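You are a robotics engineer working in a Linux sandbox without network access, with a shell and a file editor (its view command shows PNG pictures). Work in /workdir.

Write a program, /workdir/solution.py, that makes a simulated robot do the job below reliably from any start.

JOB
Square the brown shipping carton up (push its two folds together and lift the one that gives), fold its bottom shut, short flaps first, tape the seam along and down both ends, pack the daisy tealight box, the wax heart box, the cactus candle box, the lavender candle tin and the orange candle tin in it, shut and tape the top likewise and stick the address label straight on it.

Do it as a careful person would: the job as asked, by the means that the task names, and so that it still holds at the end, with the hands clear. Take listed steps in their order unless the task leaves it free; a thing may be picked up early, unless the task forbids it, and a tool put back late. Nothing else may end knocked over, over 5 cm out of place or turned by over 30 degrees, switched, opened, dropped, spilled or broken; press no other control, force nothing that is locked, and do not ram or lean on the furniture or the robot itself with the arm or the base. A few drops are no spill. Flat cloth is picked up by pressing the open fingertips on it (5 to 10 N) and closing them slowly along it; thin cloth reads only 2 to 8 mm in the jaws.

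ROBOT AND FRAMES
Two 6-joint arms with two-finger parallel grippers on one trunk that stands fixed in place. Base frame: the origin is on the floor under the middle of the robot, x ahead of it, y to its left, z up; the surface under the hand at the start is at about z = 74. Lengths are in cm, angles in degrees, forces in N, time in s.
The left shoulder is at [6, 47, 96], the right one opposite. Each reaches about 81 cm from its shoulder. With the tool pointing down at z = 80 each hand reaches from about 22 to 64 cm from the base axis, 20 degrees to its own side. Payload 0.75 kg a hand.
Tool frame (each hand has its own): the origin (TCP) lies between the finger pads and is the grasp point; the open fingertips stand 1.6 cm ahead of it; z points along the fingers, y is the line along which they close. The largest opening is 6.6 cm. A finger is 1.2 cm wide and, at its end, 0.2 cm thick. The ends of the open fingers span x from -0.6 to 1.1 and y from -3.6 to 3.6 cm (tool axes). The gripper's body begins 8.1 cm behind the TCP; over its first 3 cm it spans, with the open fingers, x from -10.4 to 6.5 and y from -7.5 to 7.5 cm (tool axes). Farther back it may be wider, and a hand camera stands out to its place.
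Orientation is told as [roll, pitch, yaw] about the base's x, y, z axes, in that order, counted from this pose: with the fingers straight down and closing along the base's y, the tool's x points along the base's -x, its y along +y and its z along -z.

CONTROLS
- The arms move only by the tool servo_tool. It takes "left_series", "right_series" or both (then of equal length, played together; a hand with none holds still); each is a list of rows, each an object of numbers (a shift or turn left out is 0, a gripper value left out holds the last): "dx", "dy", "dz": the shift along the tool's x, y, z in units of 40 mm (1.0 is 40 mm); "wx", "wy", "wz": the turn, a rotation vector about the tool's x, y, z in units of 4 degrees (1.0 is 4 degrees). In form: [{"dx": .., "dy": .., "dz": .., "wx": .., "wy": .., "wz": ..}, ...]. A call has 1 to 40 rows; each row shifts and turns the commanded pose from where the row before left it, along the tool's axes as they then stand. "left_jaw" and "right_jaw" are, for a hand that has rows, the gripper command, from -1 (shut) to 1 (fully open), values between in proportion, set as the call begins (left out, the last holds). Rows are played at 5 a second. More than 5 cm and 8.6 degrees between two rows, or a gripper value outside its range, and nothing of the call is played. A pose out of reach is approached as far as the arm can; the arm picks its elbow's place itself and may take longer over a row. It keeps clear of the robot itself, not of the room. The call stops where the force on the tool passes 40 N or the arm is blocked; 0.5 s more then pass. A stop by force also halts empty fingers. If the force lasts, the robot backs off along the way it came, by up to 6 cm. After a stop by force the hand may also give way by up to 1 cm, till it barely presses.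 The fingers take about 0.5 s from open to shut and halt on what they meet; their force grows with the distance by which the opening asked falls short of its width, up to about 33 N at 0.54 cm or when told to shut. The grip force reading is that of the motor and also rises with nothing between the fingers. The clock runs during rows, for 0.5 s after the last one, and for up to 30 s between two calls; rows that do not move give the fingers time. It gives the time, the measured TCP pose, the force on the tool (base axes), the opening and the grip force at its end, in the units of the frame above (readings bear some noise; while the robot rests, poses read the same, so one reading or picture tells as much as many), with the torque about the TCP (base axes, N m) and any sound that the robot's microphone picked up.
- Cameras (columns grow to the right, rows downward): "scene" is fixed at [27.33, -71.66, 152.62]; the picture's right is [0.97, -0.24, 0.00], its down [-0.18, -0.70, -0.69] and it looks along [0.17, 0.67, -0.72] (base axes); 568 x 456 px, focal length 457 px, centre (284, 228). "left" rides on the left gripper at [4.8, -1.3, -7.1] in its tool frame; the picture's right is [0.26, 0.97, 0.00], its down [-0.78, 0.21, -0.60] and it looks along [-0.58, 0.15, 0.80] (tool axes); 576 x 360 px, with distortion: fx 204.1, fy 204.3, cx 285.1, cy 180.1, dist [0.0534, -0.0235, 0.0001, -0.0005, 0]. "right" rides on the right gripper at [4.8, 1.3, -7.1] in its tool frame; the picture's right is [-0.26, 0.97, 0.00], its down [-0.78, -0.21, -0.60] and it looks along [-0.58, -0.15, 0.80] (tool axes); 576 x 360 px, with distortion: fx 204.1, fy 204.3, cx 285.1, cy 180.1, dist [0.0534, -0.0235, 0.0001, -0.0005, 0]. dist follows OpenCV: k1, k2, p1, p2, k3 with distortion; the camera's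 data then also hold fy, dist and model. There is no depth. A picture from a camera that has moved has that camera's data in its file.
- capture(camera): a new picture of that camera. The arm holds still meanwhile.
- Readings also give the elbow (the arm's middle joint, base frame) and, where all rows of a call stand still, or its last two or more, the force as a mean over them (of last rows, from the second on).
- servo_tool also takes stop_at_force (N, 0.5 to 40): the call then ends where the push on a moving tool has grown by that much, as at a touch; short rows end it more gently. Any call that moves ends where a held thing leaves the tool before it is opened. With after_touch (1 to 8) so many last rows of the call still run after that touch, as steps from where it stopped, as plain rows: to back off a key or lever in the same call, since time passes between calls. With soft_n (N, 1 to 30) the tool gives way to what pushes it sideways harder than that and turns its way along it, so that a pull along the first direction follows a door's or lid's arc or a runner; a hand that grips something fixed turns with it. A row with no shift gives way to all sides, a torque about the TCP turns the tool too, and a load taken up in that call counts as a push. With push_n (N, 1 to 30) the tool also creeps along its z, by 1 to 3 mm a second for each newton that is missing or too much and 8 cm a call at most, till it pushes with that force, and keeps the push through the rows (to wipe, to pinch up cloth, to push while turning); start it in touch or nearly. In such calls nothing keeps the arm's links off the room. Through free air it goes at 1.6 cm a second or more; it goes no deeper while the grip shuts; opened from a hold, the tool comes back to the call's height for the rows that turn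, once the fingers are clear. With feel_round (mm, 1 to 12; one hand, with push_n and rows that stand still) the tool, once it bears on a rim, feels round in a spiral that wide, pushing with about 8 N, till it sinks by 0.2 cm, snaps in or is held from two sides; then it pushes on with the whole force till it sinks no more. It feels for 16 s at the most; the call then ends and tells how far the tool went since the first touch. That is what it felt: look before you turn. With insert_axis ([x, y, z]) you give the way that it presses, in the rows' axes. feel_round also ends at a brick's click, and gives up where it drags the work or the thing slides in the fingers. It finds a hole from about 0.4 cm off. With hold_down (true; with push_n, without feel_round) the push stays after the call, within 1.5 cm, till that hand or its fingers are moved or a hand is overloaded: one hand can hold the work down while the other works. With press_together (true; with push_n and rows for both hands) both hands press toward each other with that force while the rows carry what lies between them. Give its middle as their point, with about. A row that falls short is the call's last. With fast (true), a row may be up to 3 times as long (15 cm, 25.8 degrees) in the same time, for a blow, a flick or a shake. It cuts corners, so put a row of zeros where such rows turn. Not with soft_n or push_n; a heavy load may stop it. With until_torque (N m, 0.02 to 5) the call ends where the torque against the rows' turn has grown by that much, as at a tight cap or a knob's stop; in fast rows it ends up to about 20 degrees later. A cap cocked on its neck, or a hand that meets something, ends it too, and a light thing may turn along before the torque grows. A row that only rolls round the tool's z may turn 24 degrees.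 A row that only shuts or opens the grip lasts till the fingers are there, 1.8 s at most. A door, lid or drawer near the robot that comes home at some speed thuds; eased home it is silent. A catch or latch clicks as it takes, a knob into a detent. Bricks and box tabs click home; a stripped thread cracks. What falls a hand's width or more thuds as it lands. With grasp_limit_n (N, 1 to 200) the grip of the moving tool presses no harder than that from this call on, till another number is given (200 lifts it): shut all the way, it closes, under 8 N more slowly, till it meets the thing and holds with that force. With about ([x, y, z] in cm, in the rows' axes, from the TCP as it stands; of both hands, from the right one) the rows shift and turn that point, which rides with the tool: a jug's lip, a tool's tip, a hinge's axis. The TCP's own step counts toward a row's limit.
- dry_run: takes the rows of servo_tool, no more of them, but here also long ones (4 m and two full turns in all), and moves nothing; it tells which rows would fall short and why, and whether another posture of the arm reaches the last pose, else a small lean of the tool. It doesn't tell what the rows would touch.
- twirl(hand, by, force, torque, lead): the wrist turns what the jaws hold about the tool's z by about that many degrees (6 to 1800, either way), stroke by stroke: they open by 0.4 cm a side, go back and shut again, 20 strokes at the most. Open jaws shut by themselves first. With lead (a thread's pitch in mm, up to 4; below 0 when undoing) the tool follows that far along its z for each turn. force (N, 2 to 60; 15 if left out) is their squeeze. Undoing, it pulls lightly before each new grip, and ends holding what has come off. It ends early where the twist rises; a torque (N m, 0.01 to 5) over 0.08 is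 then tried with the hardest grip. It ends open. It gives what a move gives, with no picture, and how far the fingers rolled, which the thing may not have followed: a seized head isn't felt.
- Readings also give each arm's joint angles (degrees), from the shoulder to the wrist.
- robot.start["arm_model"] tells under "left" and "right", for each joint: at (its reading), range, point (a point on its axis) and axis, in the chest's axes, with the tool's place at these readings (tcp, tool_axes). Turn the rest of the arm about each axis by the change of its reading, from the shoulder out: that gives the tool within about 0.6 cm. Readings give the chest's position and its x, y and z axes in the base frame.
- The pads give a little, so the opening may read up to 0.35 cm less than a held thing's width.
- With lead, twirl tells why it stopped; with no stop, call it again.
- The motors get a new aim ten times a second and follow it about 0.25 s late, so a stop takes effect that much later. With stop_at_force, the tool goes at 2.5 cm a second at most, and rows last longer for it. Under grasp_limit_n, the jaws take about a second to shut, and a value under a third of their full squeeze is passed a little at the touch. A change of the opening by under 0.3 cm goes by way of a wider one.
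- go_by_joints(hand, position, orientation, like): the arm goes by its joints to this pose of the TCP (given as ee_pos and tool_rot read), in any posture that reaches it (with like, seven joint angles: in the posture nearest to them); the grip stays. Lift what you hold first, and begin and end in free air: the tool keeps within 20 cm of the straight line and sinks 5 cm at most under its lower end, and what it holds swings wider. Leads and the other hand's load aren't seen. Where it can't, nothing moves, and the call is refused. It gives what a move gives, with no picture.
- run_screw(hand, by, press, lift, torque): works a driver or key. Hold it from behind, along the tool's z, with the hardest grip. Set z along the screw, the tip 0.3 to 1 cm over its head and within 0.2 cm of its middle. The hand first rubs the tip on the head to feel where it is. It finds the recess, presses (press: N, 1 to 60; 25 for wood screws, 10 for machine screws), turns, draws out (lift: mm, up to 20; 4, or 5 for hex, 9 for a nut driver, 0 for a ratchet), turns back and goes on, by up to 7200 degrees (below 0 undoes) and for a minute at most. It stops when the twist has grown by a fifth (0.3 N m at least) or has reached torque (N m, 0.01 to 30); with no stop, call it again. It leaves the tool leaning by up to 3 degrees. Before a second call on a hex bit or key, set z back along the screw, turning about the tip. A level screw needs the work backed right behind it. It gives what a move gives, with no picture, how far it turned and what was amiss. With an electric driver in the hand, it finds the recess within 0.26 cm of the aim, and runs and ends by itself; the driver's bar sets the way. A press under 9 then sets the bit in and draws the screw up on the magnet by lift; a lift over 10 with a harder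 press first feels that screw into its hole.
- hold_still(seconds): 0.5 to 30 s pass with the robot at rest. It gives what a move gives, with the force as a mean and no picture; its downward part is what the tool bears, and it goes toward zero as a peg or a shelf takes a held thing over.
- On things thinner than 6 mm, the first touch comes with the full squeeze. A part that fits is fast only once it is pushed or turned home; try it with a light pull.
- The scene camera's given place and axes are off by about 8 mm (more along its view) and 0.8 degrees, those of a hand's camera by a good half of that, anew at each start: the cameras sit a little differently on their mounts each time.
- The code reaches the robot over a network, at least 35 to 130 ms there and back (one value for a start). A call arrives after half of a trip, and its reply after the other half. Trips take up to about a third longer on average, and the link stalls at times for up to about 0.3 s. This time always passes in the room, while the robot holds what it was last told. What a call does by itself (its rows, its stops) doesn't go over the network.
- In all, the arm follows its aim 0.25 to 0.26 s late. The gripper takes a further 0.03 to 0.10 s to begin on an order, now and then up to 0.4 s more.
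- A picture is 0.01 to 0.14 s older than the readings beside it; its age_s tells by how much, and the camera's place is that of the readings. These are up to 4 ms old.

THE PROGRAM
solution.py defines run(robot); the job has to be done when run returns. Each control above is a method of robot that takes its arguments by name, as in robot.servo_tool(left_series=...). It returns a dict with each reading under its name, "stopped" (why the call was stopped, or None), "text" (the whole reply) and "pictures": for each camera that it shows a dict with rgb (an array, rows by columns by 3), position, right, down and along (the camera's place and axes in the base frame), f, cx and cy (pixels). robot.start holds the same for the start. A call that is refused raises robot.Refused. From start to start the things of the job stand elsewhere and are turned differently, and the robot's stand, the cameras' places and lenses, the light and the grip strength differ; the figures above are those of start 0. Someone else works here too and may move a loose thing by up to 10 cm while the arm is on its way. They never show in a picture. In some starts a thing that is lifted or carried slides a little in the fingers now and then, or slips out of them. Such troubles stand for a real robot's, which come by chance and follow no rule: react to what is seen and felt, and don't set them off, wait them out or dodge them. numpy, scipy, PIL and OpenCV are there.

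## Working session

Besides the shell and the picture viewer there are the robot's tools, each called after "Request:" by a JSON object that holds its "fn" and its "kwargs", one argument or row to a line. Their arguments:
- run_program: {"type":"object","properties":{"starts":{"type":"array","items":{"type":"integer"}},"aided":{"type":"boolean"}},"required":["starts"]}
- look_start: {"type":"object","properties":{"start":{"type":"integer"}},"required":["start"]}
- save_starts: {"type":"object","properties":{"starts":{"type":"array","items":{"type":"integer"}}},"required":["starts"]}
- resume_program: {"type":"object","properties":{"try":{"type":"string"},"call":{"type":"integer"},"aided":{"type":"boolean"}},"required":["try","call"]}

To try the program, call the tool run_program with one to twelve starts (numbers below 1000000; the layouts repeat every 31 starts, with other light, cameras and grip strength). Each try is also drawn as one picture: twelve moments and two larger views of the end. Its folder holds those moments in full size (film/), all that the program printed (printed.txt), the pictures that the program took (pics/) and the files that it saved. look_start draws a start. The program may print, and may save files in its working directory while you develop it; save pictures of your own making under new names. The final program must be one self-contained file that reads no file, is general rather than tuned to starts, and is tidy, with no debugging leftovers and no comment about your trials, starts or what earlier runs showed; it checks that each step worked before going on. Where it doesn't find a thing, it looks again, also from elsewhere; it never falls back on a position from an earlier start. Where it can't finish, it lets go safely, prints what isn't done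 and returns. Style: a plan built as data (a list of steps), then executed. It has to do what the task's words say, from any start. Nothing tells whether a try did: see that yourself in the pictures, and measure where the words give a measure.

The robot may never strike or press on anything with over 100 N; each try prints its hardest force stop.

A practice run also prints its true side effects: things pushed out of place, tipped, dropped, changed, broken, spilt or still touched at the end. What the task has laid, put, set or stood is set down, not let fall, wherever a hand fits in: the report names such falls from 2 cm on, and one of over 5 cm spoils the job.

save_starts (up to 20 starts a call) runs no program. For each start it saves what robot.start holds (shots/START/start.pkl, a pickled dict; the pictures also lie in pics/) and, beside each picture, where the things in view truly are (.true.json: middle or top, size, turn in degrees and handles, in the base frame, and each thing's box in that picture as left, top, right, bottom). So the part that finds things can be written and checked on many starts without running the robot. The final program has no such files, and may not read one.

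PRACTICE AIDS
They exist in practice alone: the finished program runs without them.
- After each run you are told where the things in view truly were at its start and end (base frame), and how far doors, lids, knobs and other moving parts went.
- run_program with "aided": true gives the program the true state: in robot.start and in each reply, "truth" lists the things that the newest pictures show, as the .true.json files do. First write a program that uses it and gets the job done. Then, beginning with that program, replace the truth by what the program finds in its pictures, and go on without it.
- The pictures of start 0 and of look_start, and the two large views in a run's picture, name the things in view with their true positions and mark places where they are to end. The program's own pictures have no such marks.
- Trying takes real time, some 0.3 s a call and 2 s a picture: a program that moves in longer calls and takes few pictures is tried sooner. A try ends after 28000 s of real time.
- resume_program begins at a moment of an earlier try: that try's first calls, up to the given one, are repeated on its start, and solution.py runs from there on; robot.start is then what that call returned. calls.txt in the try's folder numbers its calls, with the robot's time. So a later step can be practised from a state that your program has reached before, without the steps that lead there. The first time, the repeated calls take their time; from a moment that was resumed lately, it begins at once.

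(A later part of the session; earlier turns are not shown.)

```bash
cd /workdir && cat src/g_carton.py
```

```text
# ---------------------------------------------------------------------------------------------------------------------
# Handling the carton
# ---------------------------------------------------------------------------------------------------------------------

WORKING_PLACE, PACKING_PLACE = (-17, 131), (-21, 105)  # y and yaw
OVERFOLD = 131


class Squaring:
    """How the hands open the lying carton.

    A flat carton only buckles open if the fold that stays down is stopped at its very bottom. So the shut left hand
    stands on the table a little way off that fold, and the open right hand pushes the carton up to it by the other.
    """

    def __init__(self, job, carton, clutter):
        self.left, self.right, self.carton = job.left, job.right, carton
        corner = carton.pose(HALF_WIDTH * sin(carton.skew) - HALF_LENGTH + 1, 0, 0)
        self.ground = level(*corner[:2], TABLE, carton.pose.yaw)
        self.along, self.first = self.ground.R[:, 0], 90 - carton.skew
        self.keys, self.attitudes, self.ease = (min(self.first, 89), 90, 110, OVERFOLD), {}, AMPLE
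        slanted = [axes_along(-sin(lean) * self.along - cos(lean) * Z, side * self.along) @ turn(Y, aside)
                   for lean in range(36, 46, 3) for side in SIDES for aside in (0, -8, 8)]
        upright = astride(self.ground.R[:, 1], Z, (0,))
        for arm, options, opening in ((job.left, np.array(slanted), SHUT), (job.right, upright, WIDE)):
            stages = [Stage(self.place(arm, folds[arm], options), options, clutter + shape.blocks())
                      for shape, folds in map(self.opened, self.keys)]
            self.attitudes[arm], ease = choose_attitudes(arm, stages, opening)
            self.ease = min(self.ease, ease + 0.9 * (arm is job.left))
        for poses in (self.hands(self.first, -2), self.hands(OVERFOLD, 1.6)):
            self.ease = min(self.ease, *(arm.comfort_at(pose) for arm, pose in poses.items()))
        clutter = [block for block in clutter if block is not TABLE_TOP]
        left, right = (arm.obstacle(arm.solve(pose.p, pose.R)[0], opening)
                       for (arm, pose), opening in zip(self.hands(self.first, -2).items(), (SHUT, WIDE)))
        self.ease = min(self.ease, gap_to(clutter, left.centres, left.radii), gap_to(clutter, right.centres, right.radii - 1),
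                        gap_to(clutter, marks_on(self.opened(90)[0].blocks()), 1))
        middle = level(*carton.pose.p, carton.pose.yaw)
        self.room = [Block(middle, (22.3, 14.3, 9)), Block(middle @ Pose((21, 0, 0)), (6, 3.5, 9)), left]

    def opened(self, angle):
        """The carton opened to an angle, and the places at its folds where the hands bear on it."""
        base = self.ground @ Pose(R=turn(Y, -max(angle - 90, 0)))
        middle = vec(HALF_LENGTH - HALF_WIDTH * cos(angle), 0, CARD + HALF_WIDTH * sin(angle))
        folds = {self.left: base(2 * HALF_LENGTH, 0, 0),
                 self.right: base(2 * HALF_WIDTH * vec(-cos(angle), 0, sin(angle))) - 0.5 * Z}
        return self.carton.at(base @ Pose(middle, turn(X, -90)), skew=90 - angle), folds

    def place(self, arm, fold, axes):
        return np.where(Z, touching(fold, Z, axes), touching(fold, -arm.sign * self.along, axes))

    def hands(self, angle, squeeze, lift=0.0, slack=0.0):
        """The tools' poses: the right one squeezing toward the left one, and that one standing off by some slack."""
        folds = self.opened(angle)[1]
        folds[self.right] += squeeze * unit(folds[self.left] - folds[self.right])
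        folds[self.left] += slack * self.along
        axes = {arm: attitude_at(angle, self.keys, self.attitudes[arm]) for arm in folds}
        return {arm: Pose(self.place(arm, folds[arm] + lift * Z, axes[arm]), axes[arm]) for arm in folds}

    def pressing(self, angle, force, squeeze=0.0):
        """The left hand bears on the table; its arm is braced only where it is soft, at its waist."""
        poses = self.hands(angle, squeeze)
        sideways = unit(np.cross(Z, poses[self.left].p - self.left.shoulder))
        return {self.left: Press(poses[self.left], -force * (self.along @ sideways) * sideways - 6 * Z),
                self.right: Press(poses[self.right], force * self.along)}

    def buckle(self, body):
        """Push the folds of the flat carton together and lift the right one; tells whether the carton has opened."""
        first = self.first
        body.together(self.hands(first, -2, 0.3), self.pressing(first, 0, -2), speed=3.5)
        if body.lag(self.left)[2] > 0.6:
            raise Trouble("the left hand does not get down to the table")
        body.together(*(self.pressing(angle, 13) for angle in (first, first + 10)), speed=2, dwell=2.4)
        body.together(*(self.pressing(angle, 9) for angle in (first + 18, 28, 36)), speed=2)
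        log('   popped', *(body.lag(a).round(1) for a in body.arms))
        return -1.5 < (body.lag(self.left) - body.lag(self.right)) @ self.along < 1.2


def best_squaring(job):
    """The squaring at the nearest place where both hands can work the flat carton's folds, with few goods in the way."""
    carton, best = job.carton, (np.inf, None)
    fixed = job.obstacles(carton, TABLE_TOP, *job.goods)
    moves = lattice((3, 0, -3, -6, -9), (-6, -3, 0, 3, 6, 9, 12), (-16, -8, 0, 8, 16, 24))
    efforts = np.linalg.norm(moves * (1, 1, 0.3), axis=1) / 10 + 0.6 * moves.any(1)
    for move, effort in zip(moves[efforts.argsort()], np.sort(efforts)):
        shifted = carton.at(nudged(carton.pose, move))
        effort += max(job.edge + 10 - shifted.pose.p[0], 0)
        if effort < best[0] and not (move.any() and gap_to(fixed, marks_on(shifted.blocks()), 1) < 0):
            work = Squaring(job, shifted, fixed + [TABLE_TOP])
            effort += 4 * max(0.55 - work.ease, 0)
            effort += 0.7 * sum(gap_to(work.room, marks_on(good.blocks()), 0) < 0 for good in job.goods)
            best = min(best, (effort, work), key=lambda option: option[0])
    log('   squaring place', round(best[0], 1), round(best[1].ease, 1), (best[1].carton.pose.p - carton.pose.p)[:2], round(best[1].carton.pose.yaw - carton.pose.yaw))
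    return best[1]


def prepare_drag(job, arm, spots, force):
    """Bring the shut fingers over a spot on a thing; returns the waypoints by which they draw it to a second spot."""
    options = ATTITUDES[ATTITUDES[:, 2, 2] < -0.4]
    slant = options[:, 2, 2] + 4 * options[:, 2, 0] ** 2
    stages = [Stage(touching(spot, Z, options), options, job.obstacles(), slant) for spot in spots]
    first, last = choose_attitudes(arm, stages, SHUT)[0]
    job.body.travel(arm, touch(spots[0] + 3 * Z, Z, first).pose, job.obstacles(), SHUT)
    drawn = touch(spots[1], Z, last, force)
    return [touch(spots[0], Z, first), touch(spots[0], Z, first, force),
            Press(drawn.pose, drawn.force + 0.43 * force * unit(spots[1] - spots[0] + 1e-6)), drawn.pose,
            drawn.pose.shifted(4 * Z)]


def slide_flat_carton(job):
    """If the flat carton lies awkwardly, draw it over the table with the fingertips of both hands."""
    for _ in range(3):
        job.survey_carton()
        if not job.carton.flat:
            return
        way = [level(*carton.pose.p[:2], TABLE + 1, carton.pose.yaw) for carton in (job.carton, best_squaring(job).carton)]
        if np.allclose(way[0](X), way[1](X)):
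            return
        paths = {arm: prepare_drag(job, arm, [pose(along, 0, 0) for pose in way], 7)
                 for arm, along in ((job.left, 16), (job.right, -7))}
        job.confirm_carton()
        job.body.stroke(paths, speed=3)
        job.carton = job.carton.at(way[1] @ way[0].inverse() @ job.carton.pose)
        dbg(job, 'slid')
    job.survey_carton()


def square_up(job):
    """Push the two folds together and lift the right one; then fold on past square, so that the creases take a set."""
    if job.carton.standing or abs(job.carton.skew) < 15:
        return
    body, work = job.body, Squaring(job, job.carton, job.obstacles(job.carton))
    first, hands = work.first, work.hands
    log('   ease', round(work.ease, 2))
    for arm, opening in ((job.left, 0), (job.right, WIDE)):
        body.travel(arm, hands(first, -2, 5)[arm], job.obstacles(), opening)
    job.confirm_carton()
    if job.carton.flat:
        job.carton = work.opened(36)[0]
        if not any(work.buckle(body) for _ in range(3)):
            raise Trouble("the carton has stayed flat")
        first = 40
    else:
        body.together(hands(first, -2, 0.3), work.pressing(first, 0, -2), speed=3.5)
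    body.together(*(hands(angle, 1.6) for angle in np.linspace(first, OVERFOLD, 22)), dwell=8)
    dbg(job, 'over')
    body.together(*(hands(angle, 1) for angle in np.linspace(OVERFOLD, 90, 10)), hands(84, -1, 0.5, 1), hands(84, -2, 5, 2))
    job.carton = work.opened(84)[0]
    job.survey_carton()
    if abs(job.carton.skew) > 22:
        raise Trouble("the carton has not stayed open")


def place_for(job, y, yaw):
    """A pose for the carton within reach of both hands, far enough from the table's edge."""
    farther = max(job.edge - 31, 0)
    return level(40 + farther, y, TABLE, yaw - 0.7 * farther)


def way_of(carton, goal, roll, hold, clutter):
    """The carton, squared, at the key moments of being lifted, rolled about its x, carried and set down at a goal."""
    start = replace(carton, skew=0.0).resting()
    swing = wrap(goal.yaw - start.pose.yaw)
    end = start.at(Pose(goal.p, turn(Z, swing) @ start.pose.R @ turn(X, roll))).resting()
    aloft = []
    for share in np.linspace(0, 1, 3 + abs(roll) // 18):
        advance = min(share * (1 + abs(roll) // 180), 1)
        spot = start.pose(hold) + advance * (end.pose(hold) - start.pose(hold))
        axes = turn(Z, swing * advance) @ start.pose.R @ turn(X, roll * share)
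        for gap in (2.5, 4.5, 6.5, 9) if roll else (0.3,):
            key = start.at(Pose(spot - axes @ hold, axes)).resting(gap)
            if gap_to(clutter, marks_on(key.blocks()), 0) > 1:
                break
        aloft.append(key)
    heights = vec(*(key.pose(hold)[2] for key in aloft))
    arch = np.minimum(np.maximum.accumulate(heights), np.maximum.accumulate(heights[::-1])[::-1])
    return [carton, *(key.at(key.pose.shifted(rise * Z)) for key, rise in zip(aloft, arch - heights)), end]


class WallHold:
    """How a hand bears on its end wall while the carton is carried. Fingers that lean far over would slip."""

    def __init__(self, arm, way, hold, clutter, opening, options):
        self.arm, self.hold, self.opening = arm, hold, opening
        keys = (way[0], *way, way[-1])
        self.poses = [key.pose for key in keys]
        self.standoff, stages = 1.8 + 3 * abs(sin(way[0].skew)), []
        for index, key in enumerate(keys):
            point, normal = self.spot(index)
            attitudes = options(key.pose.R)
            lean = np.degrees(np.arccos(np.minimum(-attitudes[..., 2] @ normal, 1)))
            stages.append(Stage(touching(point, normal, attitudes), attitudes, clutter + replace(key, skew=0.0).blocks(),
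                                (np.maximum(lean - 20, 0) / 10) ** 2))
        self.attitudes, ease = choose_attitudes(arm, stages, opening)
        squareness = min(arm.sign * axes[:, 2] @ pose.R[:, 0] for axes, pose in zip(self.attitudes, self.poses))
        self.merit = min(ease, 1.1) + 5 * squareness
        self.e = round(float(ease), 1), round(float(np.degrees(np.arccos(squareness))))

    def spot(self, index):
        """Where the fingertips are at a moment of the way, and the wall's normal. They begin and end clear of it."""
        pose, gap = self.poses[index], self.standoff * (index in (0, len(self.poses) - 1))
        return pose(self.hold - self.arm.sign * (END + gap) * X), -self.arm.sign * pose.R[:, 0]

    def waypoint(self, index, force=0.0):
        return touch(*self.spot(index), self.attitudes[index], force)


def carry(job, goal, rolls=(0,), hold=vec(0, 0, 1.5), force=7.0):
    """Carry the carton between the hands to a goal, rolling it on the way by the handiest of the given angles.

    The open right hand steers one end wall with both fingertips; the shut left one is the pivot at the other.
    """
    body, left, right, clutter = job.body, job.left, job.right, job.obstacles(job.carton)
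    options = []
    for way in (way_of(job.carton, goal, roll, hold, clutter) for roll in rolls):
        for line in turn(X, (0, -20, 20, 180, 160, 200))[..., 1]:
            leaning = turn(line, np.arange(-40, 41, 5)) @ axes_along(X, line)
            options.append((way, WallHold(right, way, hold, clutter, WIDE, lambda axes: axes @ leaning)))
    way, steering = max(options, key=lambda option: option[1].merit)
    pivot = WallHold(left, way, hold, clutter, SHUT, lambda axes: ATTITUDES[ATTITUDES[..., 2] @ axes[:, 0] < -cos(42)])
    log('   carry', goal.p[:2], [o[1].e for o in options], steering.e, pivot.e)

    def hands(index, push=0.0):
        return {grip.arm: grip.waypoint(index, push) for grip in (steering, pivot)}

    def spread():
        return (body.lag(left) - body.lag(right)) @ unit(left.pose.p - right.pose.p)

    for grip in (steering, pivot):
        body.travel(grip.arm, grip.waypoint(0).pose, job.obstacles(), grip.opening)
    job.confirm_carton()
    body.together(hands(1), hands(1, force), speed=2.5)
    dbg(job, 'held')
    holding = spread()
    for part in np.array_split(np.arange(2, len(way) + 1), len(way) // 4):
        body.together(*(hands(index, force) for index in part), speed=7)
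        log('   spread', round(spread() - holding, 2)) if abs(spread() - holding) > 0.4 else None
        if spread() < holding - 0.9:
            raise Trouble("the carton has slipped from between the hands")
    job.carton = way[-1]
    dbg(job, 'down')
    body.together(hands(len(way)), hands(len(way) + 1), speed=2.5)


def bring_to(job, place):
    """See that the carton stands square at its place, and push it there if it does not."""
    goal = place_for(job, *place)
    for attempt in range(4):
        job.survey_carton()
        if not job.carton.standing:
            raise Trouble("the carton has fallen on its side")
        if (np.linalg.norm((job.carton.pose.p - goal.p)[:2]) < 1.3 and abs(job.carton.pose.yaw - goal.yaw) < 3
                and abs(job.carton.skew) < 7 + 4 * attempt):
            return
        carry(job, goal, force=7.0 if job.goods[0] in job.wanted else 10.0)
    raise Trouble("the carton does not stay in its place")


def stand_bottom_up(job):
    if not job.carton.standing:
        carry(job, place_for(job, *WORKING_PLACE), (90,), vec(0, 0, 0))
    bring_to(job, WORKING_PLACE)


def see_which_way_up(job):
    """With its bottom shut, the carton has much the same outline on any side; the tape's ends tell how it lies."""
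    for swerve in (0, 40, 40):
        views = job.survey_carton(swerve, outward=1.2)
        shapes = [fit_carton(views, job.carton.rolled(angle), 0)[1] for angle in (0, 90, 180, 270)]
        shown = [max(taped(views, shape.pose, *line).mean() for line in TAPE_ENDS) for shape in shapes]
        log('   way up', shown)
        if np.diff(sorted(shown))[-1] >= 0.5:
            job.carton = shapes[np.argmax(shown)]
            return
    raise Trouble("the ends of the bottom's tape are not to be seen")


def turn_upright(job):
    for _ in range(5):
        if job.carton.lower == CLOSED:
            return bring_to(job, WORKING_PLACE)
        see_which_way_up(job)
        pose = job.carton.pose
        if roll := 90 * round(atan2(pose.R[2, 1], -pose.R[2, 2]) / 90):
            carry(job, place_for(job, *PACKING_PLACE), (roll,) if roll % 180 else (-180, 180), vec(0, 0, -1.5), 9.0)
        else:
            job.carton = Carton(pose @ Pose(R=turn(X, 180)), 0.0, STRAIGHT, CLOSED)
    raise Trouble("the carton does not turn with the hands")


class FlapPair:
    """Two opposite flaps, pushed by both hands at once so that the light carton stays where it is."""

    def __init__(self, job, hands, course, along=0.0, standoff=2.2, in_halves=False):
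        """hands: for each arm, (flap, opening). course: the flaps' angles with the distances from the crease."""
        self.job, self.hands, self.along = job, hands, along
        self.angles, self.radii = np.array(course, float).T
        self.way = np.sign(self.angles[-1] - self.angles[0])
        self.keys = np.linspace(self.angles[0], self.angles[-1], 6)
        self.moments = [(self.keys[0], standoff), *((key, 0) for key in self.keys)]
        self.poses, self.ease = {}, []
        for arm in (job.left, job.right) if in_halves else (job.left, job.right, job.left):
            self.poses[arm] = self.plan(arm, None if in_halves else job.body.other(arm))
        log('   flaps', np.round(self.ease, 1), *([round(np.degrees(np.arcsin(p.R[:, 2] @ job.carton.pose.R[:, 0]))) for p in P[::2]] for P in self.poses.values()))

    def plan(self, arm, other):
        """A hand's poses, first clear of its flap and then on it.

        Until the other hand's are known, it keeps to its own half. Hands that lean opposite ways would spin the carton.
        """
        job, (flap, opening) = self.job, self.hands[arm]
        wall = job.carton.wall(flap).R
        options = ATTITUDES if opening == SHUT else astride(wall[:, 1], Z, range(-90, 91, 5))
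        stages = []
        for index, (angle, gap) in enumerate(self.moments):
            point, normal = self.spot(flap, angle, gap)
            cost = 40 * np.maximum(options[..., 2] @ normal + sin(24 if self.way > 0 else 8), 0)
            rival = Block(Pose(job.carton.pose(self.along, 0, 30), wall), (0, 22, 22))
            if other in self.poses:
                theirs = self.poses[other][index]
                rival = other.obstacle(other.solve(theirs.p, theirs.R)[0], self.hands[other][1])
                cost += 4 * (self.way < 0) * ((options[..., 2] - theirs.R[:, 2]) @ wall[:, 1]) ** 2
            obstacles = [rival, *job.obstacles(job.carton), *self.carton_at(angle).blocks()]
            stages.append(Stage(touching(point, normal, options), options, obstacles, cost))
        attitudes, ease = choose_attitudes(arm, stages, opening)
        self.ease.append(ease)
        return [touch(*self.spot(flap, *moment), axes).pose for moment, axes in zip(self.moments, attitudes)]

    def carton_at(self, angle):
        moved = [flap for flap, _ in self.hands.values()]
        carton = self.job.carton
        return replace(carton, upper=tuple(angle if i in moved else carton.upper[i] for i in range(4)))

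    def spot(self, flap, angle, gap=0.0):
        """Where a hand pushes on a flap, and the normal there. A flap that hangs outward is raised by its edge."""
        frame = self.carton_at(angle).flap(flap)
        if self.way > 0 > angle:
            frame = frame @ Pose((0, 0, FLAP), turn(Y, angle)) @ Pose((0, 0, -FLAP))
        radius = np.interp(self.way * angle, self.way * self.angles, self.radii)
        point = frame(self.way * (CARD / 2 + gap), 0, radius) + self.along * self.job.carton.pose.R[:, 0]
        return point, self.way * frame.R[:, 0]

    def waypoint(self, arm, angle, force=0.0):
        axes = attitude_at(self.way * angle, self.way * self.keys, [pose.R for pose in self.poses[arm][1:]])
        return touch(*self.spot(self.hands[arm][0], angle), axes, force)

    def reached(self, arm):
        """The angle to which a hand has pushed its flap."""
        hinge = self.carton_at(0).flap(self.hands[arm][0])
        x, _, z = hinge.local(self.job.body.tool(arm)(lattice((-0.35, 0.85), (0,), (FINGERTIP,)))).T
        return self.way * (self.way * atan2(-x, z) + atan2(CARD / 2, np.hypot(x, z))).max()

    def approach(self):
        for arm, (_, opening) in self.hands.items():
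            self.job.body.travel(arm, self.poses[arm][0], self.job.obstacles(), opening)
        self.job.confirm_carton()

    def push(self, angles, force=0.0, **options):
        paths = {arm: [self.waypoint(arm, angle, force) for angle in angles] for arm in self.hands}
        self.job.body.stroke(paths, **options)


def fold_short_flaps(job, deepest):
    """Fold the short flaps well into the carton, so that they stay about level when they are let go."""
    body = job.body
    pair = FlapPair(job, {job.left: (0, WIDE), job.right: (1, WIDE)}, [(0, 7), (45, 6.5), (90, 5.5), (deepest, 3.8)])
    pair.approach()
    pair.push(np.linspace(0, deepest, 20))
    for force in (3, 6, 9):
        if short := [arm for arm in body.arms if pair.reached(arm) < deepest - 2]:
            body.stroke({arm: [pair.waypoint(arm, deepest, force)] for arm in short})
    body.wait(7)
    reached = [pair.reached(arm) for arm in body.arms]
    dbg(job, f'short over {np.round(reached)}')
    pair.push(np.linspace(deepest, 65, 7))
    body.together({arm: arm.pose @ Pose((0, 0, -7)) for arm in body.arms})
    job.carton = replace(pair.carton_at(SET * deepest), skew=0.0)
    if min(reached) < 130:
        raise Trouble("a short flap has not gone far enough down")


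def fold_long_flaps(job):
    """Fold the long flaps shut, and leave the left hand holding both down with a finger on either side of the seam."""
    bring_to(job, WORKING_PLACE)
    body, left, right, pose = job.body, job.left, job.right, job.carton.pose
    first = min(*job.carton.upper[2:], -3)
    course = [(first, 6.5), (5, 7.3), (40, 7.3), (90, 6.3)]
    pair = FlapPair(job, {left: (3, SHUT), right: (2, WIDE)}, course, along=4, in_halves=True)
    pair.approach()
    pair.push(np.linspace(first, 45, 12), force=3)
    for force in (6, 10, None):  # the flaps may have to ride up over the corners of the short ones
        angle = np.mean([pair.reached(arm) for arm in body.arms])
        dbg(job, f'long before {force}: {angle:.0f}', False)
        if angle > 33:
            break
        if force is None:
            raise Trouble("the long flaps jam on the short ones")
        pair.push([angle + 10], force, dwell=1.6)
    pair.push(np.linspace(50, 88, 7), force=2)
    pair.push([90], force=4)
    dbg(job, 'long shut')
    job.carton = replace(job.carton, upper=CLOSED)
    if max(body.lag(arm)[2] for arm in body.arms) > 1.2:
        raise Trouble("the long flaps do not lie flat")
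    options = np.concatenate([astride(pose.R @ turn(Z, slant)[:, 1], Z, range(-60, 61, 5)) for slant in (-40, -30, -20)])
    spot = pose(7.5, 0, TOP)
    ease, q = body.ease(left, touching(spot + 1.5 * Z, Z, options), options, job.obstacles(), WIDE)
    axes = options[(np.minimum(ease, 1) - np.abs(q - left.q).max(1) / 150).argmax()]
    log('   straddle', ease.max().round(1), angle_between(axes, left.pose.R).round())
    body.move(left, touch(pose(7, -2.5, TOP + 0.8), Z, axes), touch(pose(7.5, -1.4, TOP + 0.8), Z, axes), speed=3.5)
    body.set_jaws(left, WIDE)
    body.move(left, touch(spot + 0.6 * Z, Z, axes), touch(spot, Z, axes, 10), speed=2)
    body.move(right, right.pose @ Pose((0, 0, -7)))
    body.anchor(right)
    dbg(job, 'straddled')


def open_wide(job):
    """Bend the long top flaps outward, to make room for the hand."""
    course = [(angle, 6.2) for angle in (0, -30, -60, -90)]
    pair = FlapPair(job, {job.left: (3, SHUT), job.right: (2, SHUT)}, course, along=3, standoff=1.4)
    pair.approach()
    pair.push(np.linspace(0, -90, 10), dwell=4)
    dbg(job, 'splayed')
    job.body.together({arm: arm.pose.shifted(9 * Z - 2 * arm.pose.R[:, 2]) for arm in job.body.arms})
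    job.carton = pair.carton_at(-52)
    bring_to(job, PACKING_PLACE)
    if max(job.carton.upper[2:]) > -35:
        raise Trouble("the long flaps have sprung back up")
```

```bash
cd /workdir && cat src/i_goods.py src/j_plan.py
```

```text
# ---------------------------------------------------------------------------------------------------------------------
# Packing and labelling
# ---------------------------------------------------------------------------------------------------------------------

ANY_LEAN = (0, 10, -10, 20, -20, 30, 40)


@dataclass
class Berth:
    """A good's place in the carton, and how the hand gets there between the walls."""
    landing: tuple  # x and y at which it comes down past the goods that are in already
    resting: tuple  # x and y at which it is set down
    home: tuple     # x and y to which it is then pushed
    heading: float  # toward which the fingers lean, from the carton's x
    leans: tuple    # of the fingers: the first for setting it down, any of them for picking it up


def hover_over(job, arm, thing, hover, opening):
    """Bring a hand to a pose near a thing, and measure the thing afresh from there."""
    job.body.travel(arm, hover, job.obstacles(), opening)
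    views, expected = job.look(arm, scene=False), marks_on(thing.blocks())
    if not job.is_gone(thing, views):
        thing.pose = find_thing(job.screened(views, thing), thing, around(thing.pose.p, 3.6)) or thing.pose
        if cdist(marks_on(thing.blocks()), expected).min(1).max() < 1.6:
            return
    raise Trouble(f"the {thing.name} has been moved")


def release(job, arm, *way_out, opening=WIDE, speed=8):
    job.body.set_jaws(arm, opening, 0.6)
    del job.held[arm]
    arm.load = arm.load[:0]
    job.body.move(arm, *way_out, speed=speed)
    job.body.anchor(arm)


def leaning(headings, lean):
    """Attitudes with level jaws and the fingers leaning toward the headings."""
    return turn(Z, headings) @ turn(Y, -lean) @ POINTING_DOWN


def grasp_place(good, middles, attitudes):
    return middles + good.height / 2 * Z - attitudes @ vec(0.45, 0, 0.6)


def grasp_headings(good, yaw):
    return yaw + np.arange(0, 360, max(good.yaws.stop, 15))


def grasp_ease(job, arm, good, middles, attitudes):
    """How easily a hand comes down on a good, for stacks of places of the good and attitudes of the hand."""
    places, obstacles = grasp_place(good, middles, attitudes), job.obstacles(good, TABLE_TOP)
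    ease, q = job.body.ease(arm, places, attitudes, obstacles, WIDE)
    for height in (4.5, 9):
        fit = ease > TIGHT
        ease[fit] = np.minimum(ease[fit], job.body.ease(arm, places[fit] + height * Z, attitudes[fit], obstacles, WIDE)[0])
    return np.minimum(ease, AMPLE) - np.abs(q[:, 5]) / 600


def best_grasp(job, arm, good, leans):
    """The ease, lean and attitude of the best grasp on a good where it stands."""
    options = [(lean, axes) for lean in leans for axes in leaning(grasp_headings(good, good.pose.yaw), lean)]
    leans, attitudes = map(np.array, zip(*options))
    ease = grasp_ease(job, arm, good, good.pose.p, attitudes)
    best = (ease - np.abs(leans) / 80).argmax()
    return ease[best], leans[best], attitudes[best]


def pick_up(job, arm, good, leans):
    """Take a good off the table; returns the lean at which it is held."""
    body = job.body
    ease, lean, axes = best_grasp(job, arm, good, leans)
    log('   grasp', arm.name, good.name[:6], good.pose.p[:2].round(), round(ease, 1), lean)
    if ease < TIGHT:
        raise Trouble(f"there is no room to take the {good.name}")
    hover_over(job, arm, good, Pose(grasp_place(good, good.pose.p, axes) + 9 * Z, axes), WIDE)
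    axes = min(leaning(grasp_headings(good, good.pose.yaw), lean), key=lambda option: angle_between(option, arm.pose.R))
    pose = Pose(grasp_place(good, good.pose.p, axes), axes)
    body.settle(arm, pose.shifted((good.height / 2 + 2) * Z), speed=8)
    job.confirm(good, arm)
    body.move(arm, pose, speed=2.5)
    dbg(job, ('good', good, arm, 'down', lean), False)
    if body.lag(arm)[2] > 0.8:
        raise Trouble(f"a finger has come down on the {good.name}")
    body.set_jaws(arm, 0, 0.6)
    if body.width(arm) < 3.5:
        body.set_jaws(arm, WIDE)
        raise Trouble(f"the hand has missed the {good.name}")
    job.held[arm], job.homes[good], arm.opening = good, [pose.shifted(7 * Z), pose], body.width(arm)
    corners = pose.local(marks_on(good.blocks())[::5])
    arm.load = np.c_[corners, np.full(len(corners), 0.3)]
    body.move(arm, pose.shifted(7 * Z), speed=8)
    body.anchor(arm)
    return lean


def shift_good(job, arm, good, merit):
    """Move a good to the best of the free spots on the table; merit rates stacks of middles and yaws like an ease."""
    body = job.body
    job.rest(body.other(arm))
    lean = best_grasp(job, arm, good, ANY_LEAN)[1]
    spots = lattice(np.arange(job.edge + 5, 62, 1.5), np.arange(job.left_edge - 5, -8, -1.5), (good.pose.p[2],))
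    spots = spots[gap_to(job.obstacles(good, TABLE_TOP), spots[:, None], 0) > 3]
    middles, yaws = np.repeat(spots, 24, 0), np.tile(np.arange(0, 360, 15), len(spots))
    outline = marks_on(good.bulk)[::3] @ np.swapaxes(turn(Z, yaws), 1, 2)
    room = gap_to(job.obstacles(good, TABLE_TOP), middles[:, None] + outline, 0.5)
    ease = np.minimum(room, grasp_ease(job, arm, good, middles, leaning(yaws, lean)))
    middles, yaws, ease = (values[ease >= min(ease.max(), 0.2)] for values in (middles, yaws, ease))
    worth = merit(middles, yaws)
    best = (np.minimum(ease, worth) + 0.1 * (ease + worth)).argmax()
    log('   spot', middles[best], yaws[best], ease[best].round(1), worth[best].round(1))
    axes = leaning(yaws[best], pick_up(job, arm, good, (lean,)))
    pose = Pose(grasp_place(good, middles[best], axes), axes)
    body.travel(arm, pose.shifted(6 * Z), job.obstacles(good))
    body.move(arm, pose.shifted(1.5 * Z), pose, speed=4)
    good.pose = level(*middles[best], yaws[best])
    release(job, arm, pose.shifted(9 * Z))


def draw_out(job, good):
    """With the left hand's fingertips on its top, draw a good out of a corner that is too tight to grasp it in."""
    body, left, start = job.body, job.left, good.pose.p
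    middles = around(start, 12, 1.5)
    middles = middles[(middles[:, 0] > job.edge + 5) & (middles[:, 1] < job.left_edge - 5)]
    room = np.min([gap_to(job.obstacles(good, TABLE_TOP), marks_on(good.blocks()) + share * (middles - start)[:, None], 0)
                   + 1 - share for share in np.linspace(0.2, 1, 5)], 0)
    ease = np.max([grasp_ease(job, left, good, middles, leaning(np.full(len(middles), heading), 0))
                   for heading in grasp_headings(good, good.pose.yaw)], 0)
    way = middles[(np.minimum(room, ease) - np.linalg.norm(middles - start, axis=1) / 15).argmax()] - start
    log('   draw out', start[:2], way[:2], np.minimum(room, ease).max().round(1))
    top = start + good.height * Z
    body.move(left, *prepare_drag(job, left, (top, top + way), 4), speed=3)
    body.anchor(left)
    good.pose = good.pose.shifted(way)
    job.face(left, good.pose.p)
    job.find(good, job.look(left))
    job.rest(left)


def hand_over(job, good, leans):
    """With the left hand, move a good to where the right hand can take it."""
    def taking(middles, yaws):
        return np.max([grasp_ease(job, job.right, good, middles, leaning(yaws + swing, max(leans)))
                       for swing in range(0, 360, max(good.yaws.stop, 45))], 0)

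    job.rest(job.right)
    if best_grasp(job, job.left, good, ANY_LEAN)[0] < 0:
        draw_out(job, good)
    shift_good(job, job.left, good, taking)
    job.rest(job.left)


def make_room(job):
    """Move aside the goods that stand where the left hand will push the flat carton, or where the carton will stand."""
    zones = [Block(place_for(job, *place), (END + 2, HALF_WIDTH + 2.5, 9)) for place in (WORKING_PLACE, PACKING_PLACE)]
    zones.append(Block(place_for(job, *PACKING_PLACE), (END + 7, HALF_WIDTH + 9, 9)))
    if job.carton.flat:
        zones += best_squaring(job).room
    for good in sorted(job.goods, key=lambda good: -good.pose.p[1]):
        def aside(middles, yaws):
            outline = middles[:, None] + marks_on(good.bulk)[::3] @ np.swapaxes(turn(Z, yaws), 1, 2)
            room = np.minimum(gap_to(zones, outline, 0), gap_to(job.obstacles(good, TABLE_TOP), outline, 1.5))
            return np.minimum(room, AMPLE) - np.abs(job.left_edge - 10 - middles[:, 1]) / 20

        if gap_to(zones, marks_on(good.blocks()), 0) < 0:
            job.rest(job.left, job.right)
            ease, arm = max(((best_grasp(job, arm, good, ANY_LEAN)[0], arm) for arm in job.body.arms),
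                            key=lambda option: min(option[0], 0.5))
            if ease > 0:
                shift_good(job, arm, good, aside)


def lower_in(job, good, berth, lean):
    """Lower the good in the right hand, which holds it at a lean, into the carton until it bears on something."""
    body, right, pose = job.body, job.right, job.carton.pose
    axes = leaning(pose.yaw + berth.heading, berth.leans[0])
    middle = TABLE + FLOOR + good.height

    def over(spot, height):
        height += 2.5 * sin(abs(lean - berth.leans[0]))
        return Pose(grasp_place(good, vec(*pose(*spot, 0)[:2], middle + height), axes), axes)

    entry = (0, 0.7 * berth.landing[1])
    body.travel(right, over(entry, 13), job.obstacles(good))
    job.confirm_carton()
    body.move(right, over(entry, 6.5), speed=8)
    body.settle(right, over(berth.landing, 4.8), 0.25)
    for spot, height in ((berth.landing, 3), (berth.resting, 2.8), (berth.resting, 1.3), (berth.resting, 0)):
        body.move(right, over(spot, height), speed=3)
        if body.lag(right)[2] > 0.8:
            break
    dbg(job, ('good', good, right, f'in {height}', 0))
    good.pose = level(*pose(*spot, 0)[:2], middle, pose.yaw + berth.heading)
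    release(job, right, over(spot, height + 2.5), over(entry, 6.5), over(entry, 15),
            opening=min(body.width(right) + 1, WIDE))


def push_home(job, good, berth):
    """If a good in the carton is off its place, push it there with the shut fingers; tells whether it was pushed.

    The fingers rise on the way, which takes weight off the good, so that it does not drag the carton along.
    """
    body, right, pose = job.body, job.right, job.carton.pose
    outline = marks_on(good.blocks()) - good.pose.p
    room = vec(HALF_LENGTH, HALF_WIDTH) - (outline @ pose.R).max(0)[:2] - 0.3
    way = (pose(*np.clip(berth.home, -room, room), 0) - good.pose.p) * (1, 1, 0)
    if np.linalg.norm(way) < 1.6:
        return False
    back = -unit(way)
    rear = vec(*good.pose.p[:2], TABLE + FLOOR) + (outline @ back).max() * back
    points = [rear + 1.2 * back + height * Z for height in (17, 10, 4, 0.5)] + [rear + way + 1.8 * Z]
    options = ATTITUDES[(ATTITUDES[:, 2, 2] < -0.7) & (ATTITUDES[..., 2] @ back < 0.1)]
    cost = angle_between(options, leaning(pose.yaw + berth.heading, berth.leans[0])) / 100
    obstacles = job.obstacles(TABLE_TOP, job.carton, good) + job.carton.blocks()[:8]
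    attitudes, ease = choose_attitudes(right, [Stage(touching(point, back, options), options, obstacles, cost)
                                               for point in points], SHUT)
    log('   push', good.name[:6], pose.local(good.pose.p)[:2], (way @ pose.R)[:2], round(ease, 1))
    if ease < TIGHT or not job.carton.surrounds(points[0]):
        return False
    high, *descent, above, behind, home = (touch(point, back, axes).pose for point, axes in zip(points, attitudes))
    body.travel(right, high, job.obstacles(), SHUT)
    body.move(right, *descent, speed=8)
    body.settle(right, above, 0.3, speed=8)
    body.move(right, behind, home, above)
    body.move(right, *descent, high, speed=8)
    body.anchor(right)
    good.pose = good.pose.shifted(way)
    return True


def pack(job, index, berth):
    good = job.goods[index]
    if not job.carton.surrounds(good.pose.p):
        job.rest(job.left)
        if best_grasp(job, job.right, good, berth.leans)[0] < 0.5:
            hand_over(job, good, berth.leans)
        lower_in(job, good, berth, pick_up(job, job.right, good, berth.leans))
    for attempt in range(3):
        if not push_home(job, good, berth) and attempt:
            break
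        job.find(good, job.survey_carton())
        log('   packed at', job.carton.pose.local(good.pose.p))
        dbg(job, ('good', good, job.right, 'truly', 0), False)
        if not job.carton.surrounds(good.pose.p):
            raise Trouble(f"the {good.name} is not in the carton")
    good.pose = None
    job.wanted.remove(good)


PINCH = Pose((0.25, 0, FINGERTIP), np.c_[Z, X, Y])  # the label's axes at the fingertips, in the tool frame
PINCH_TO_MIDDLE, LABEL_DROOP = 3.9, 12
LABEL_END = vec(-4, 4.1, TOP)  # where the label's far end goes on the carton


def take_label(job):
    """Pinch the label's free end with the left hand and draw it off the feeder, unless an earlier try has done so."""
    body, left, feeder, label = job.body, job.left, job.feeder, job.label
    job.rest(job.right)
    job.face(left, feeder.pose.p, 12)
    views = job.look(left)
    if left in job.held and not find_thing(views, feeder, around(feeder.pose.p, 6)):
        return
    job.find(feeder, views)
    left.load = left.load[:0]
    swings, pitches = lattice((0, 6, -6, 12, -12, 18, -18), (35, 27, 20)).T
    options = feeder.pose.R @ turn(Z, swings) @ turn(Y, pitches) @ PINCH.R.T
    ease = np.min([left.comfort(*left.solve(feeder.pose(spot), options)) for spot in ((-5, 0, 1), (-10, 0, 10))], 0)
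    axes = options[(np.minimum(ease, 1) - np.abs(swings) / 30 + pitches / 40).argmax()]

    def pinch(x, z):
        return fingertip_at(feeder.pose(x - PINCH_TO_MIDDLE, 0, z), axes)

    body.travel(left, pinch(-3.6, 0.6), job.obstacles(), 3)
    body.settle(left, pinch(-2.8, 0.2))
    job.confirm(feeder, left)
    body.move(left, pinch(0, -0.1), speed=3)
    body.set_jaws(left, 0, 0.8)
    body.move(left, pinch(-1.1, 1), pinch(-3.1, 4), pinch(-5.1, 9), speed=3)
    body.anchor(left)
    left.load = np.array([(0, 0, 5, 4), (0, 0, 9, 4)])
    dbg(job, 'label up')
    job.held[left], job.homes[label], job.wanted = label, [pinch(-5.1, 9), pinch(0, 0.5)], []


def label_in_hand(job):
    """Picture the label over the carton; returns the change of the tool's pose that makes up for how it is pinched."""
    pinch = job.body.tool(job.left) @ PINCH
    askew = level(0, 0, 0, job.feeder.pose.yaw - (job.homes[job.label][-1] @ PINCH).yaw)

    def model(x):
        pose = pinch @ nudged(askew, x) @ Pose(R=turn(Y, LABEL_DROOP + x[3])) @ Pose(PINCH_TO_MIDDLE * X)
        return [(placed(blocks, pose), paint) for blocks, paint in job.label.parts]

    views = []
    for swerve in (0, 40, 40, 40):
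        job.face(job.right, pinch(PINCH_TO_MIDDLE, 0, 0), 14, swerve)
        views += job.look(job.right, scene=not views)
        x, doubt, matched = refine(views, model, (0.7, 0.7, 10, 8), (3, 2, 1.2, 0.7, 0.5))
        log('   label in hand', x, doubt, round(matched, 2))
        if swerve and matched > 0.35 and doubt[2] < 1.5:
            job.carton = find_carton(views, job.carton) or job.carton
            return PINCH @ (PINCH @ nudged(askew, x)).inverse()
    raise Trouble("the label is not to be seen in the hand")


def dab(job, x, height=0.0, force=0.0):
    """The waypoint at which the right hand's fingertips press on the label, some way from its far end."""
    pose = job.carton.pose
    axes = min((pose.R @ axes_along(0.7 * X - Z, side * Y) for side in SIDES),
               key=lambda option: abs(job.right.solve(pose(LABEL_END), option)[0][5]))
    return touch(pose(LABEL_END + (x, 0, height)), Z, axes, force)


def lay_label(job):
    """Lay the label along the carton beside the seam, far end first; the right hand holds it while the left lets go."""
    body, left, right = job.body, job.left, job.right

    def laying(point, pitch):
        return job.carton.pose @ fingertip_at(point, axes_along(-cos(pitch) * X - sin(pitch) * Z, Z))

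    def holding(pitch, angle, height=0.0):
        return laying(LABEL_END + 9.5 * vec(cos(angle), 0, sin(angle)) + height * Z, pitch) @ amends

    body.travel(left, laying(vec(2, 0, TOP + 11), 40), job.obstacles())
    amends = label_in_hand(job)
    pitch = max((40, 35, 30), key=lambda option: min(left.comfort_at(holding(option, option + 15, 3.2)), 0.6))
    body.settle(left, holding(pitch, pitch + 15, 3.2))
    body.travel(right, dab(job, -7, 4).pose, job.obstacles(), 4.5)
    job.confirm_carton()
    dbg(job, 'label over', False)
    body.move(left, *(holding(pitch, angle) for angle in np.linspace(pitch + 15, 4, 5)), speed=3)
    body.move(right, dab(job, 1.7, 2), dab(job, 1.7), dab(job, 1.7, force=8))
    dbg(job, 'label laid')
    way_out = [left.pose.shifted(job.carton.pose.R @ way) for way in (vec(4, 0, 1.5), vec(12, 0, 6))]
    release(job, left, *way_out, opening=1, speed=2)
    body.move(right, dab(job, 1.7, 2))
    body.anchor(right)


def press_label(job):
    """Press the label on all along, and see that it lies straight and wholly on the carton's top."""
    body, right = job.body, job.right
    body.travel(right, dab(job, 4.4, 2).pose, job.obstacles(), 4.5)
    for x in (4.4, 7.1, 9.8):
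        body.move(right, dab(job, x, 1.5), dab(job, x), dab(job, x, force=8))
        body.move(right, dab(job, x, 2))
    body.anchor(right)
    views, pose = job.survey_carton(), job.carton.pose
    seen = find_thing(views, replace(job.label, yaws=pose.yaw + np.arange(-18, 19, 6)), around(pose(0, 0, TOP), 6))
    log('   label', seen and (pose.local(seen.p), round(wrap(seen.yaw - pose.yaw, 180), 1)))
    dbg(job, ('good', job.label, job.right, 'truly', 0), False)
    if not (seen and abs(wrap(seen.yaw - pose.yaw, 180)) < 5 and job.carton.surrounds(seen(core_of(job.label.bulk))).all()):
        raise Trouble("the label does not lie straight on the top")


# ---------------------------------------------------------------------------------------------------------------------
# The plan
# ---------------------------------------------------------------------------------------------------------------------

@dataclass
class Step:
    what: str
    action: object
    arguments: tuple = ()
    back: int = 0  # how many of the steps before it have to be done again after a trouble
    needed: bool = True  # for the steps after it


def clear_hands(job):
    job.rest(job.left, job.right)


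PLAN = [
    Step("calibrate the arms on the flat carton", learn_arms),
    Step("find the things on the table", survey_table),
    Step("make room for the carton", make_room),
    Step("lay the flat carton within reach", slide_flat_carton, back=1),
    Step("square the carton up", square_up, back=2),
    Step("stand the carton bottom up", stand_bottom_up, back=3),
    Step("fold the bottom's short flaps", fold_short_flaps, (148,)),
    Step("fold the bottom's long flaps", fold_long_flaps),
    Step("tape the bottom", tape_seam, back=1),
    Step("put the tape gun back", return_gun, needed=False),
    Step("check the bottom's tape", check_tape, back=3),
    Step("turn the carton upright", turn_upright),
    Step("open the top wide", open_wide),
    Step("pack the daisy tealight box", pack, (0, Berth((1.5, -2.8), (2.8, -2.8), (9.5, -3), -90, (17,)))),
    Step("pack the wax heart box", pack, (1, Berth((-1.5, -2.8), (-2.8, -2.8), (-9.5, -3), -90, (17,)))),
    Step("pack the cactus candle box", pack, (2, Berth((-1.5, -4.4), (-1.5, -5), (-1.5, -5), -90, (18,)))),
    Step("pack the lavender candle tin", pack, (3, Berth((-1.6, 4.5), (-1.6, 5.1), (-1.6, 5.1), 90, (18,)))),
    Step("pack the orange candle tin", pack, (4, Berth((3.2, 0.6), (1.9, 0.5), (1.6, 0.7), 90, (7, 14)))),
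    Step("bring the carton back to its working place", bring_to, (WORKING_PLACE,)),
    Step("fold the top's short flaps", fold_short_flaps, (141,)),
    Step("fold the top's long flaps", fold_long_flaps),
    Step("tape the top", tape_seam, back=1),
    Step("put the tape gun back", return_gun, needed=False),
    Step("check the top's tape", check_tape, back=3),
    Step("take the address label", take_label),
    Step("lay the address label on the carton", lay_label, back=1),
    Step("press the address label on", press_label),
    Step("take the hands clear", clear_hands),
]


TRIES = 4
ESCAPES = unit(lattice((-1, 0, 1), (-1, 0, 1), (0.3, 1.2, 4)))


def part_hands(job):
    """If the carton is caught between the hands, ease them apart."""
    body = job.body
    if job.carton and not job.held and all(body.clearance(arm, arm.q[None], job.carton.blocks(), arm.opening)[0] < 1
                                           for arm in body.arms):
        apart = 2 * unit((job.left.pose.p - job.right.pose.p) * (1, 1, 0))
        body.together({arm: arm.pose.shifted(-arm.sign * apart) for arm in body.arms}, speed=1.5)


def back_off(job, arm):
    """Take a hand out into free air, each time in the direction that gains the most room."""
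    body, obstacles = job.body, job.obstacles()
    for _ in range(5):
        if body.clearance(arm, arm.q[None], obstacles, arm.opening)[0] > 2:
            break
        q, stretch = arm.solve(arm.pose.p + ESCAPES[:, None] * vec(1.5, 3, 4.5)[:, None], arm.pose.R)
        room = body.clearance(arm, q.reshape(-1, 6), obstacles, arm.opening).reshape(stretch.shape)
        beyond = (stretch > REACH - 0.1) | ((q < JOINT_LOW) | (q > JOINT_HIGH)).any(-1)
        merit = (np.minimum(room, 3) - 20 * beyond).mean(1) + ESCAPES[:, 2]
        body.move(arm, arm.pose.shifted(4.5 * ESCAPES[merit.argmax()]))
    body.anchor(arm)


def let_go(job, arm):
    """Set down what a hand holds, unless it has slipped out. The sticky label is kept."""
    thing = job.held.get(arm, job.label)
    if thing is job.label:
        return
    try:
        if job.body.width(arm) > 1:
            put_back(job, arm)
    finally:
        if job.body.width(arm) <= 1:
            thing.pose = level(*arm.pose.p[:2], TABLE + thing.height, thing.pose.yaw)
            release(job, arm, arm.pose)


def take_stock(job):
    if job.calibrated:
        job.survey_carton()
        survey_table(job)


def attempt(job, what, action, *arguments):
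    """Tells whether an action has worked."""
    try:
        action(job, *arguments)
    except (Trouble, job.body.robot.Refused) as trouble:
        print(f"Could not {what}: {trouble}.")
        dbg(job, ('trouble', trouble))
        return False
    return True


def recover(job):
    attempt(job, "let go of the carton", part_hands)
    job.carton = job.carton and job.carton.released()
    for action in (back_off, let_go):
        for arm in (job.right, job.left):
            attempt(job, f"free the {arm.name} hand", action, arm)
    attempt(job, "see how things stand", take_stock)


def execute(job, plan, index=0):
    """Carry out the steps; returns those that are not done."""
    troubles, left_out = [0] * len(plan), []
    while index < len(plan):
        step = plan[index]
        if attempt(job, step.what, step.action, *step.arguments):
            index += 1
            dbg(job, ('mark', index), False)
            continue
        recover(job)
        troubles[index] += 1
        if troubles[index] < TRIES:
            index -= step.back
        elif step.needed:
            break
        else:
            left_out.append(step)
            index += 1
    return left_out + plan[index:]


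def run(robot):
    job = Job(robot)
    undone = execute(job, PLAN)
    if undone:
        for arm in list(job.held):
            attempt(job, f"set the {job.held[arm].name} down", put_back, arm)
        attempt(job, "take the hands clear", clear_hands)
        print("Not done: " + "; ".join(step.what for step in undone) + ".")
    else:
        print("The carton is packed, taped and labelled.")
```

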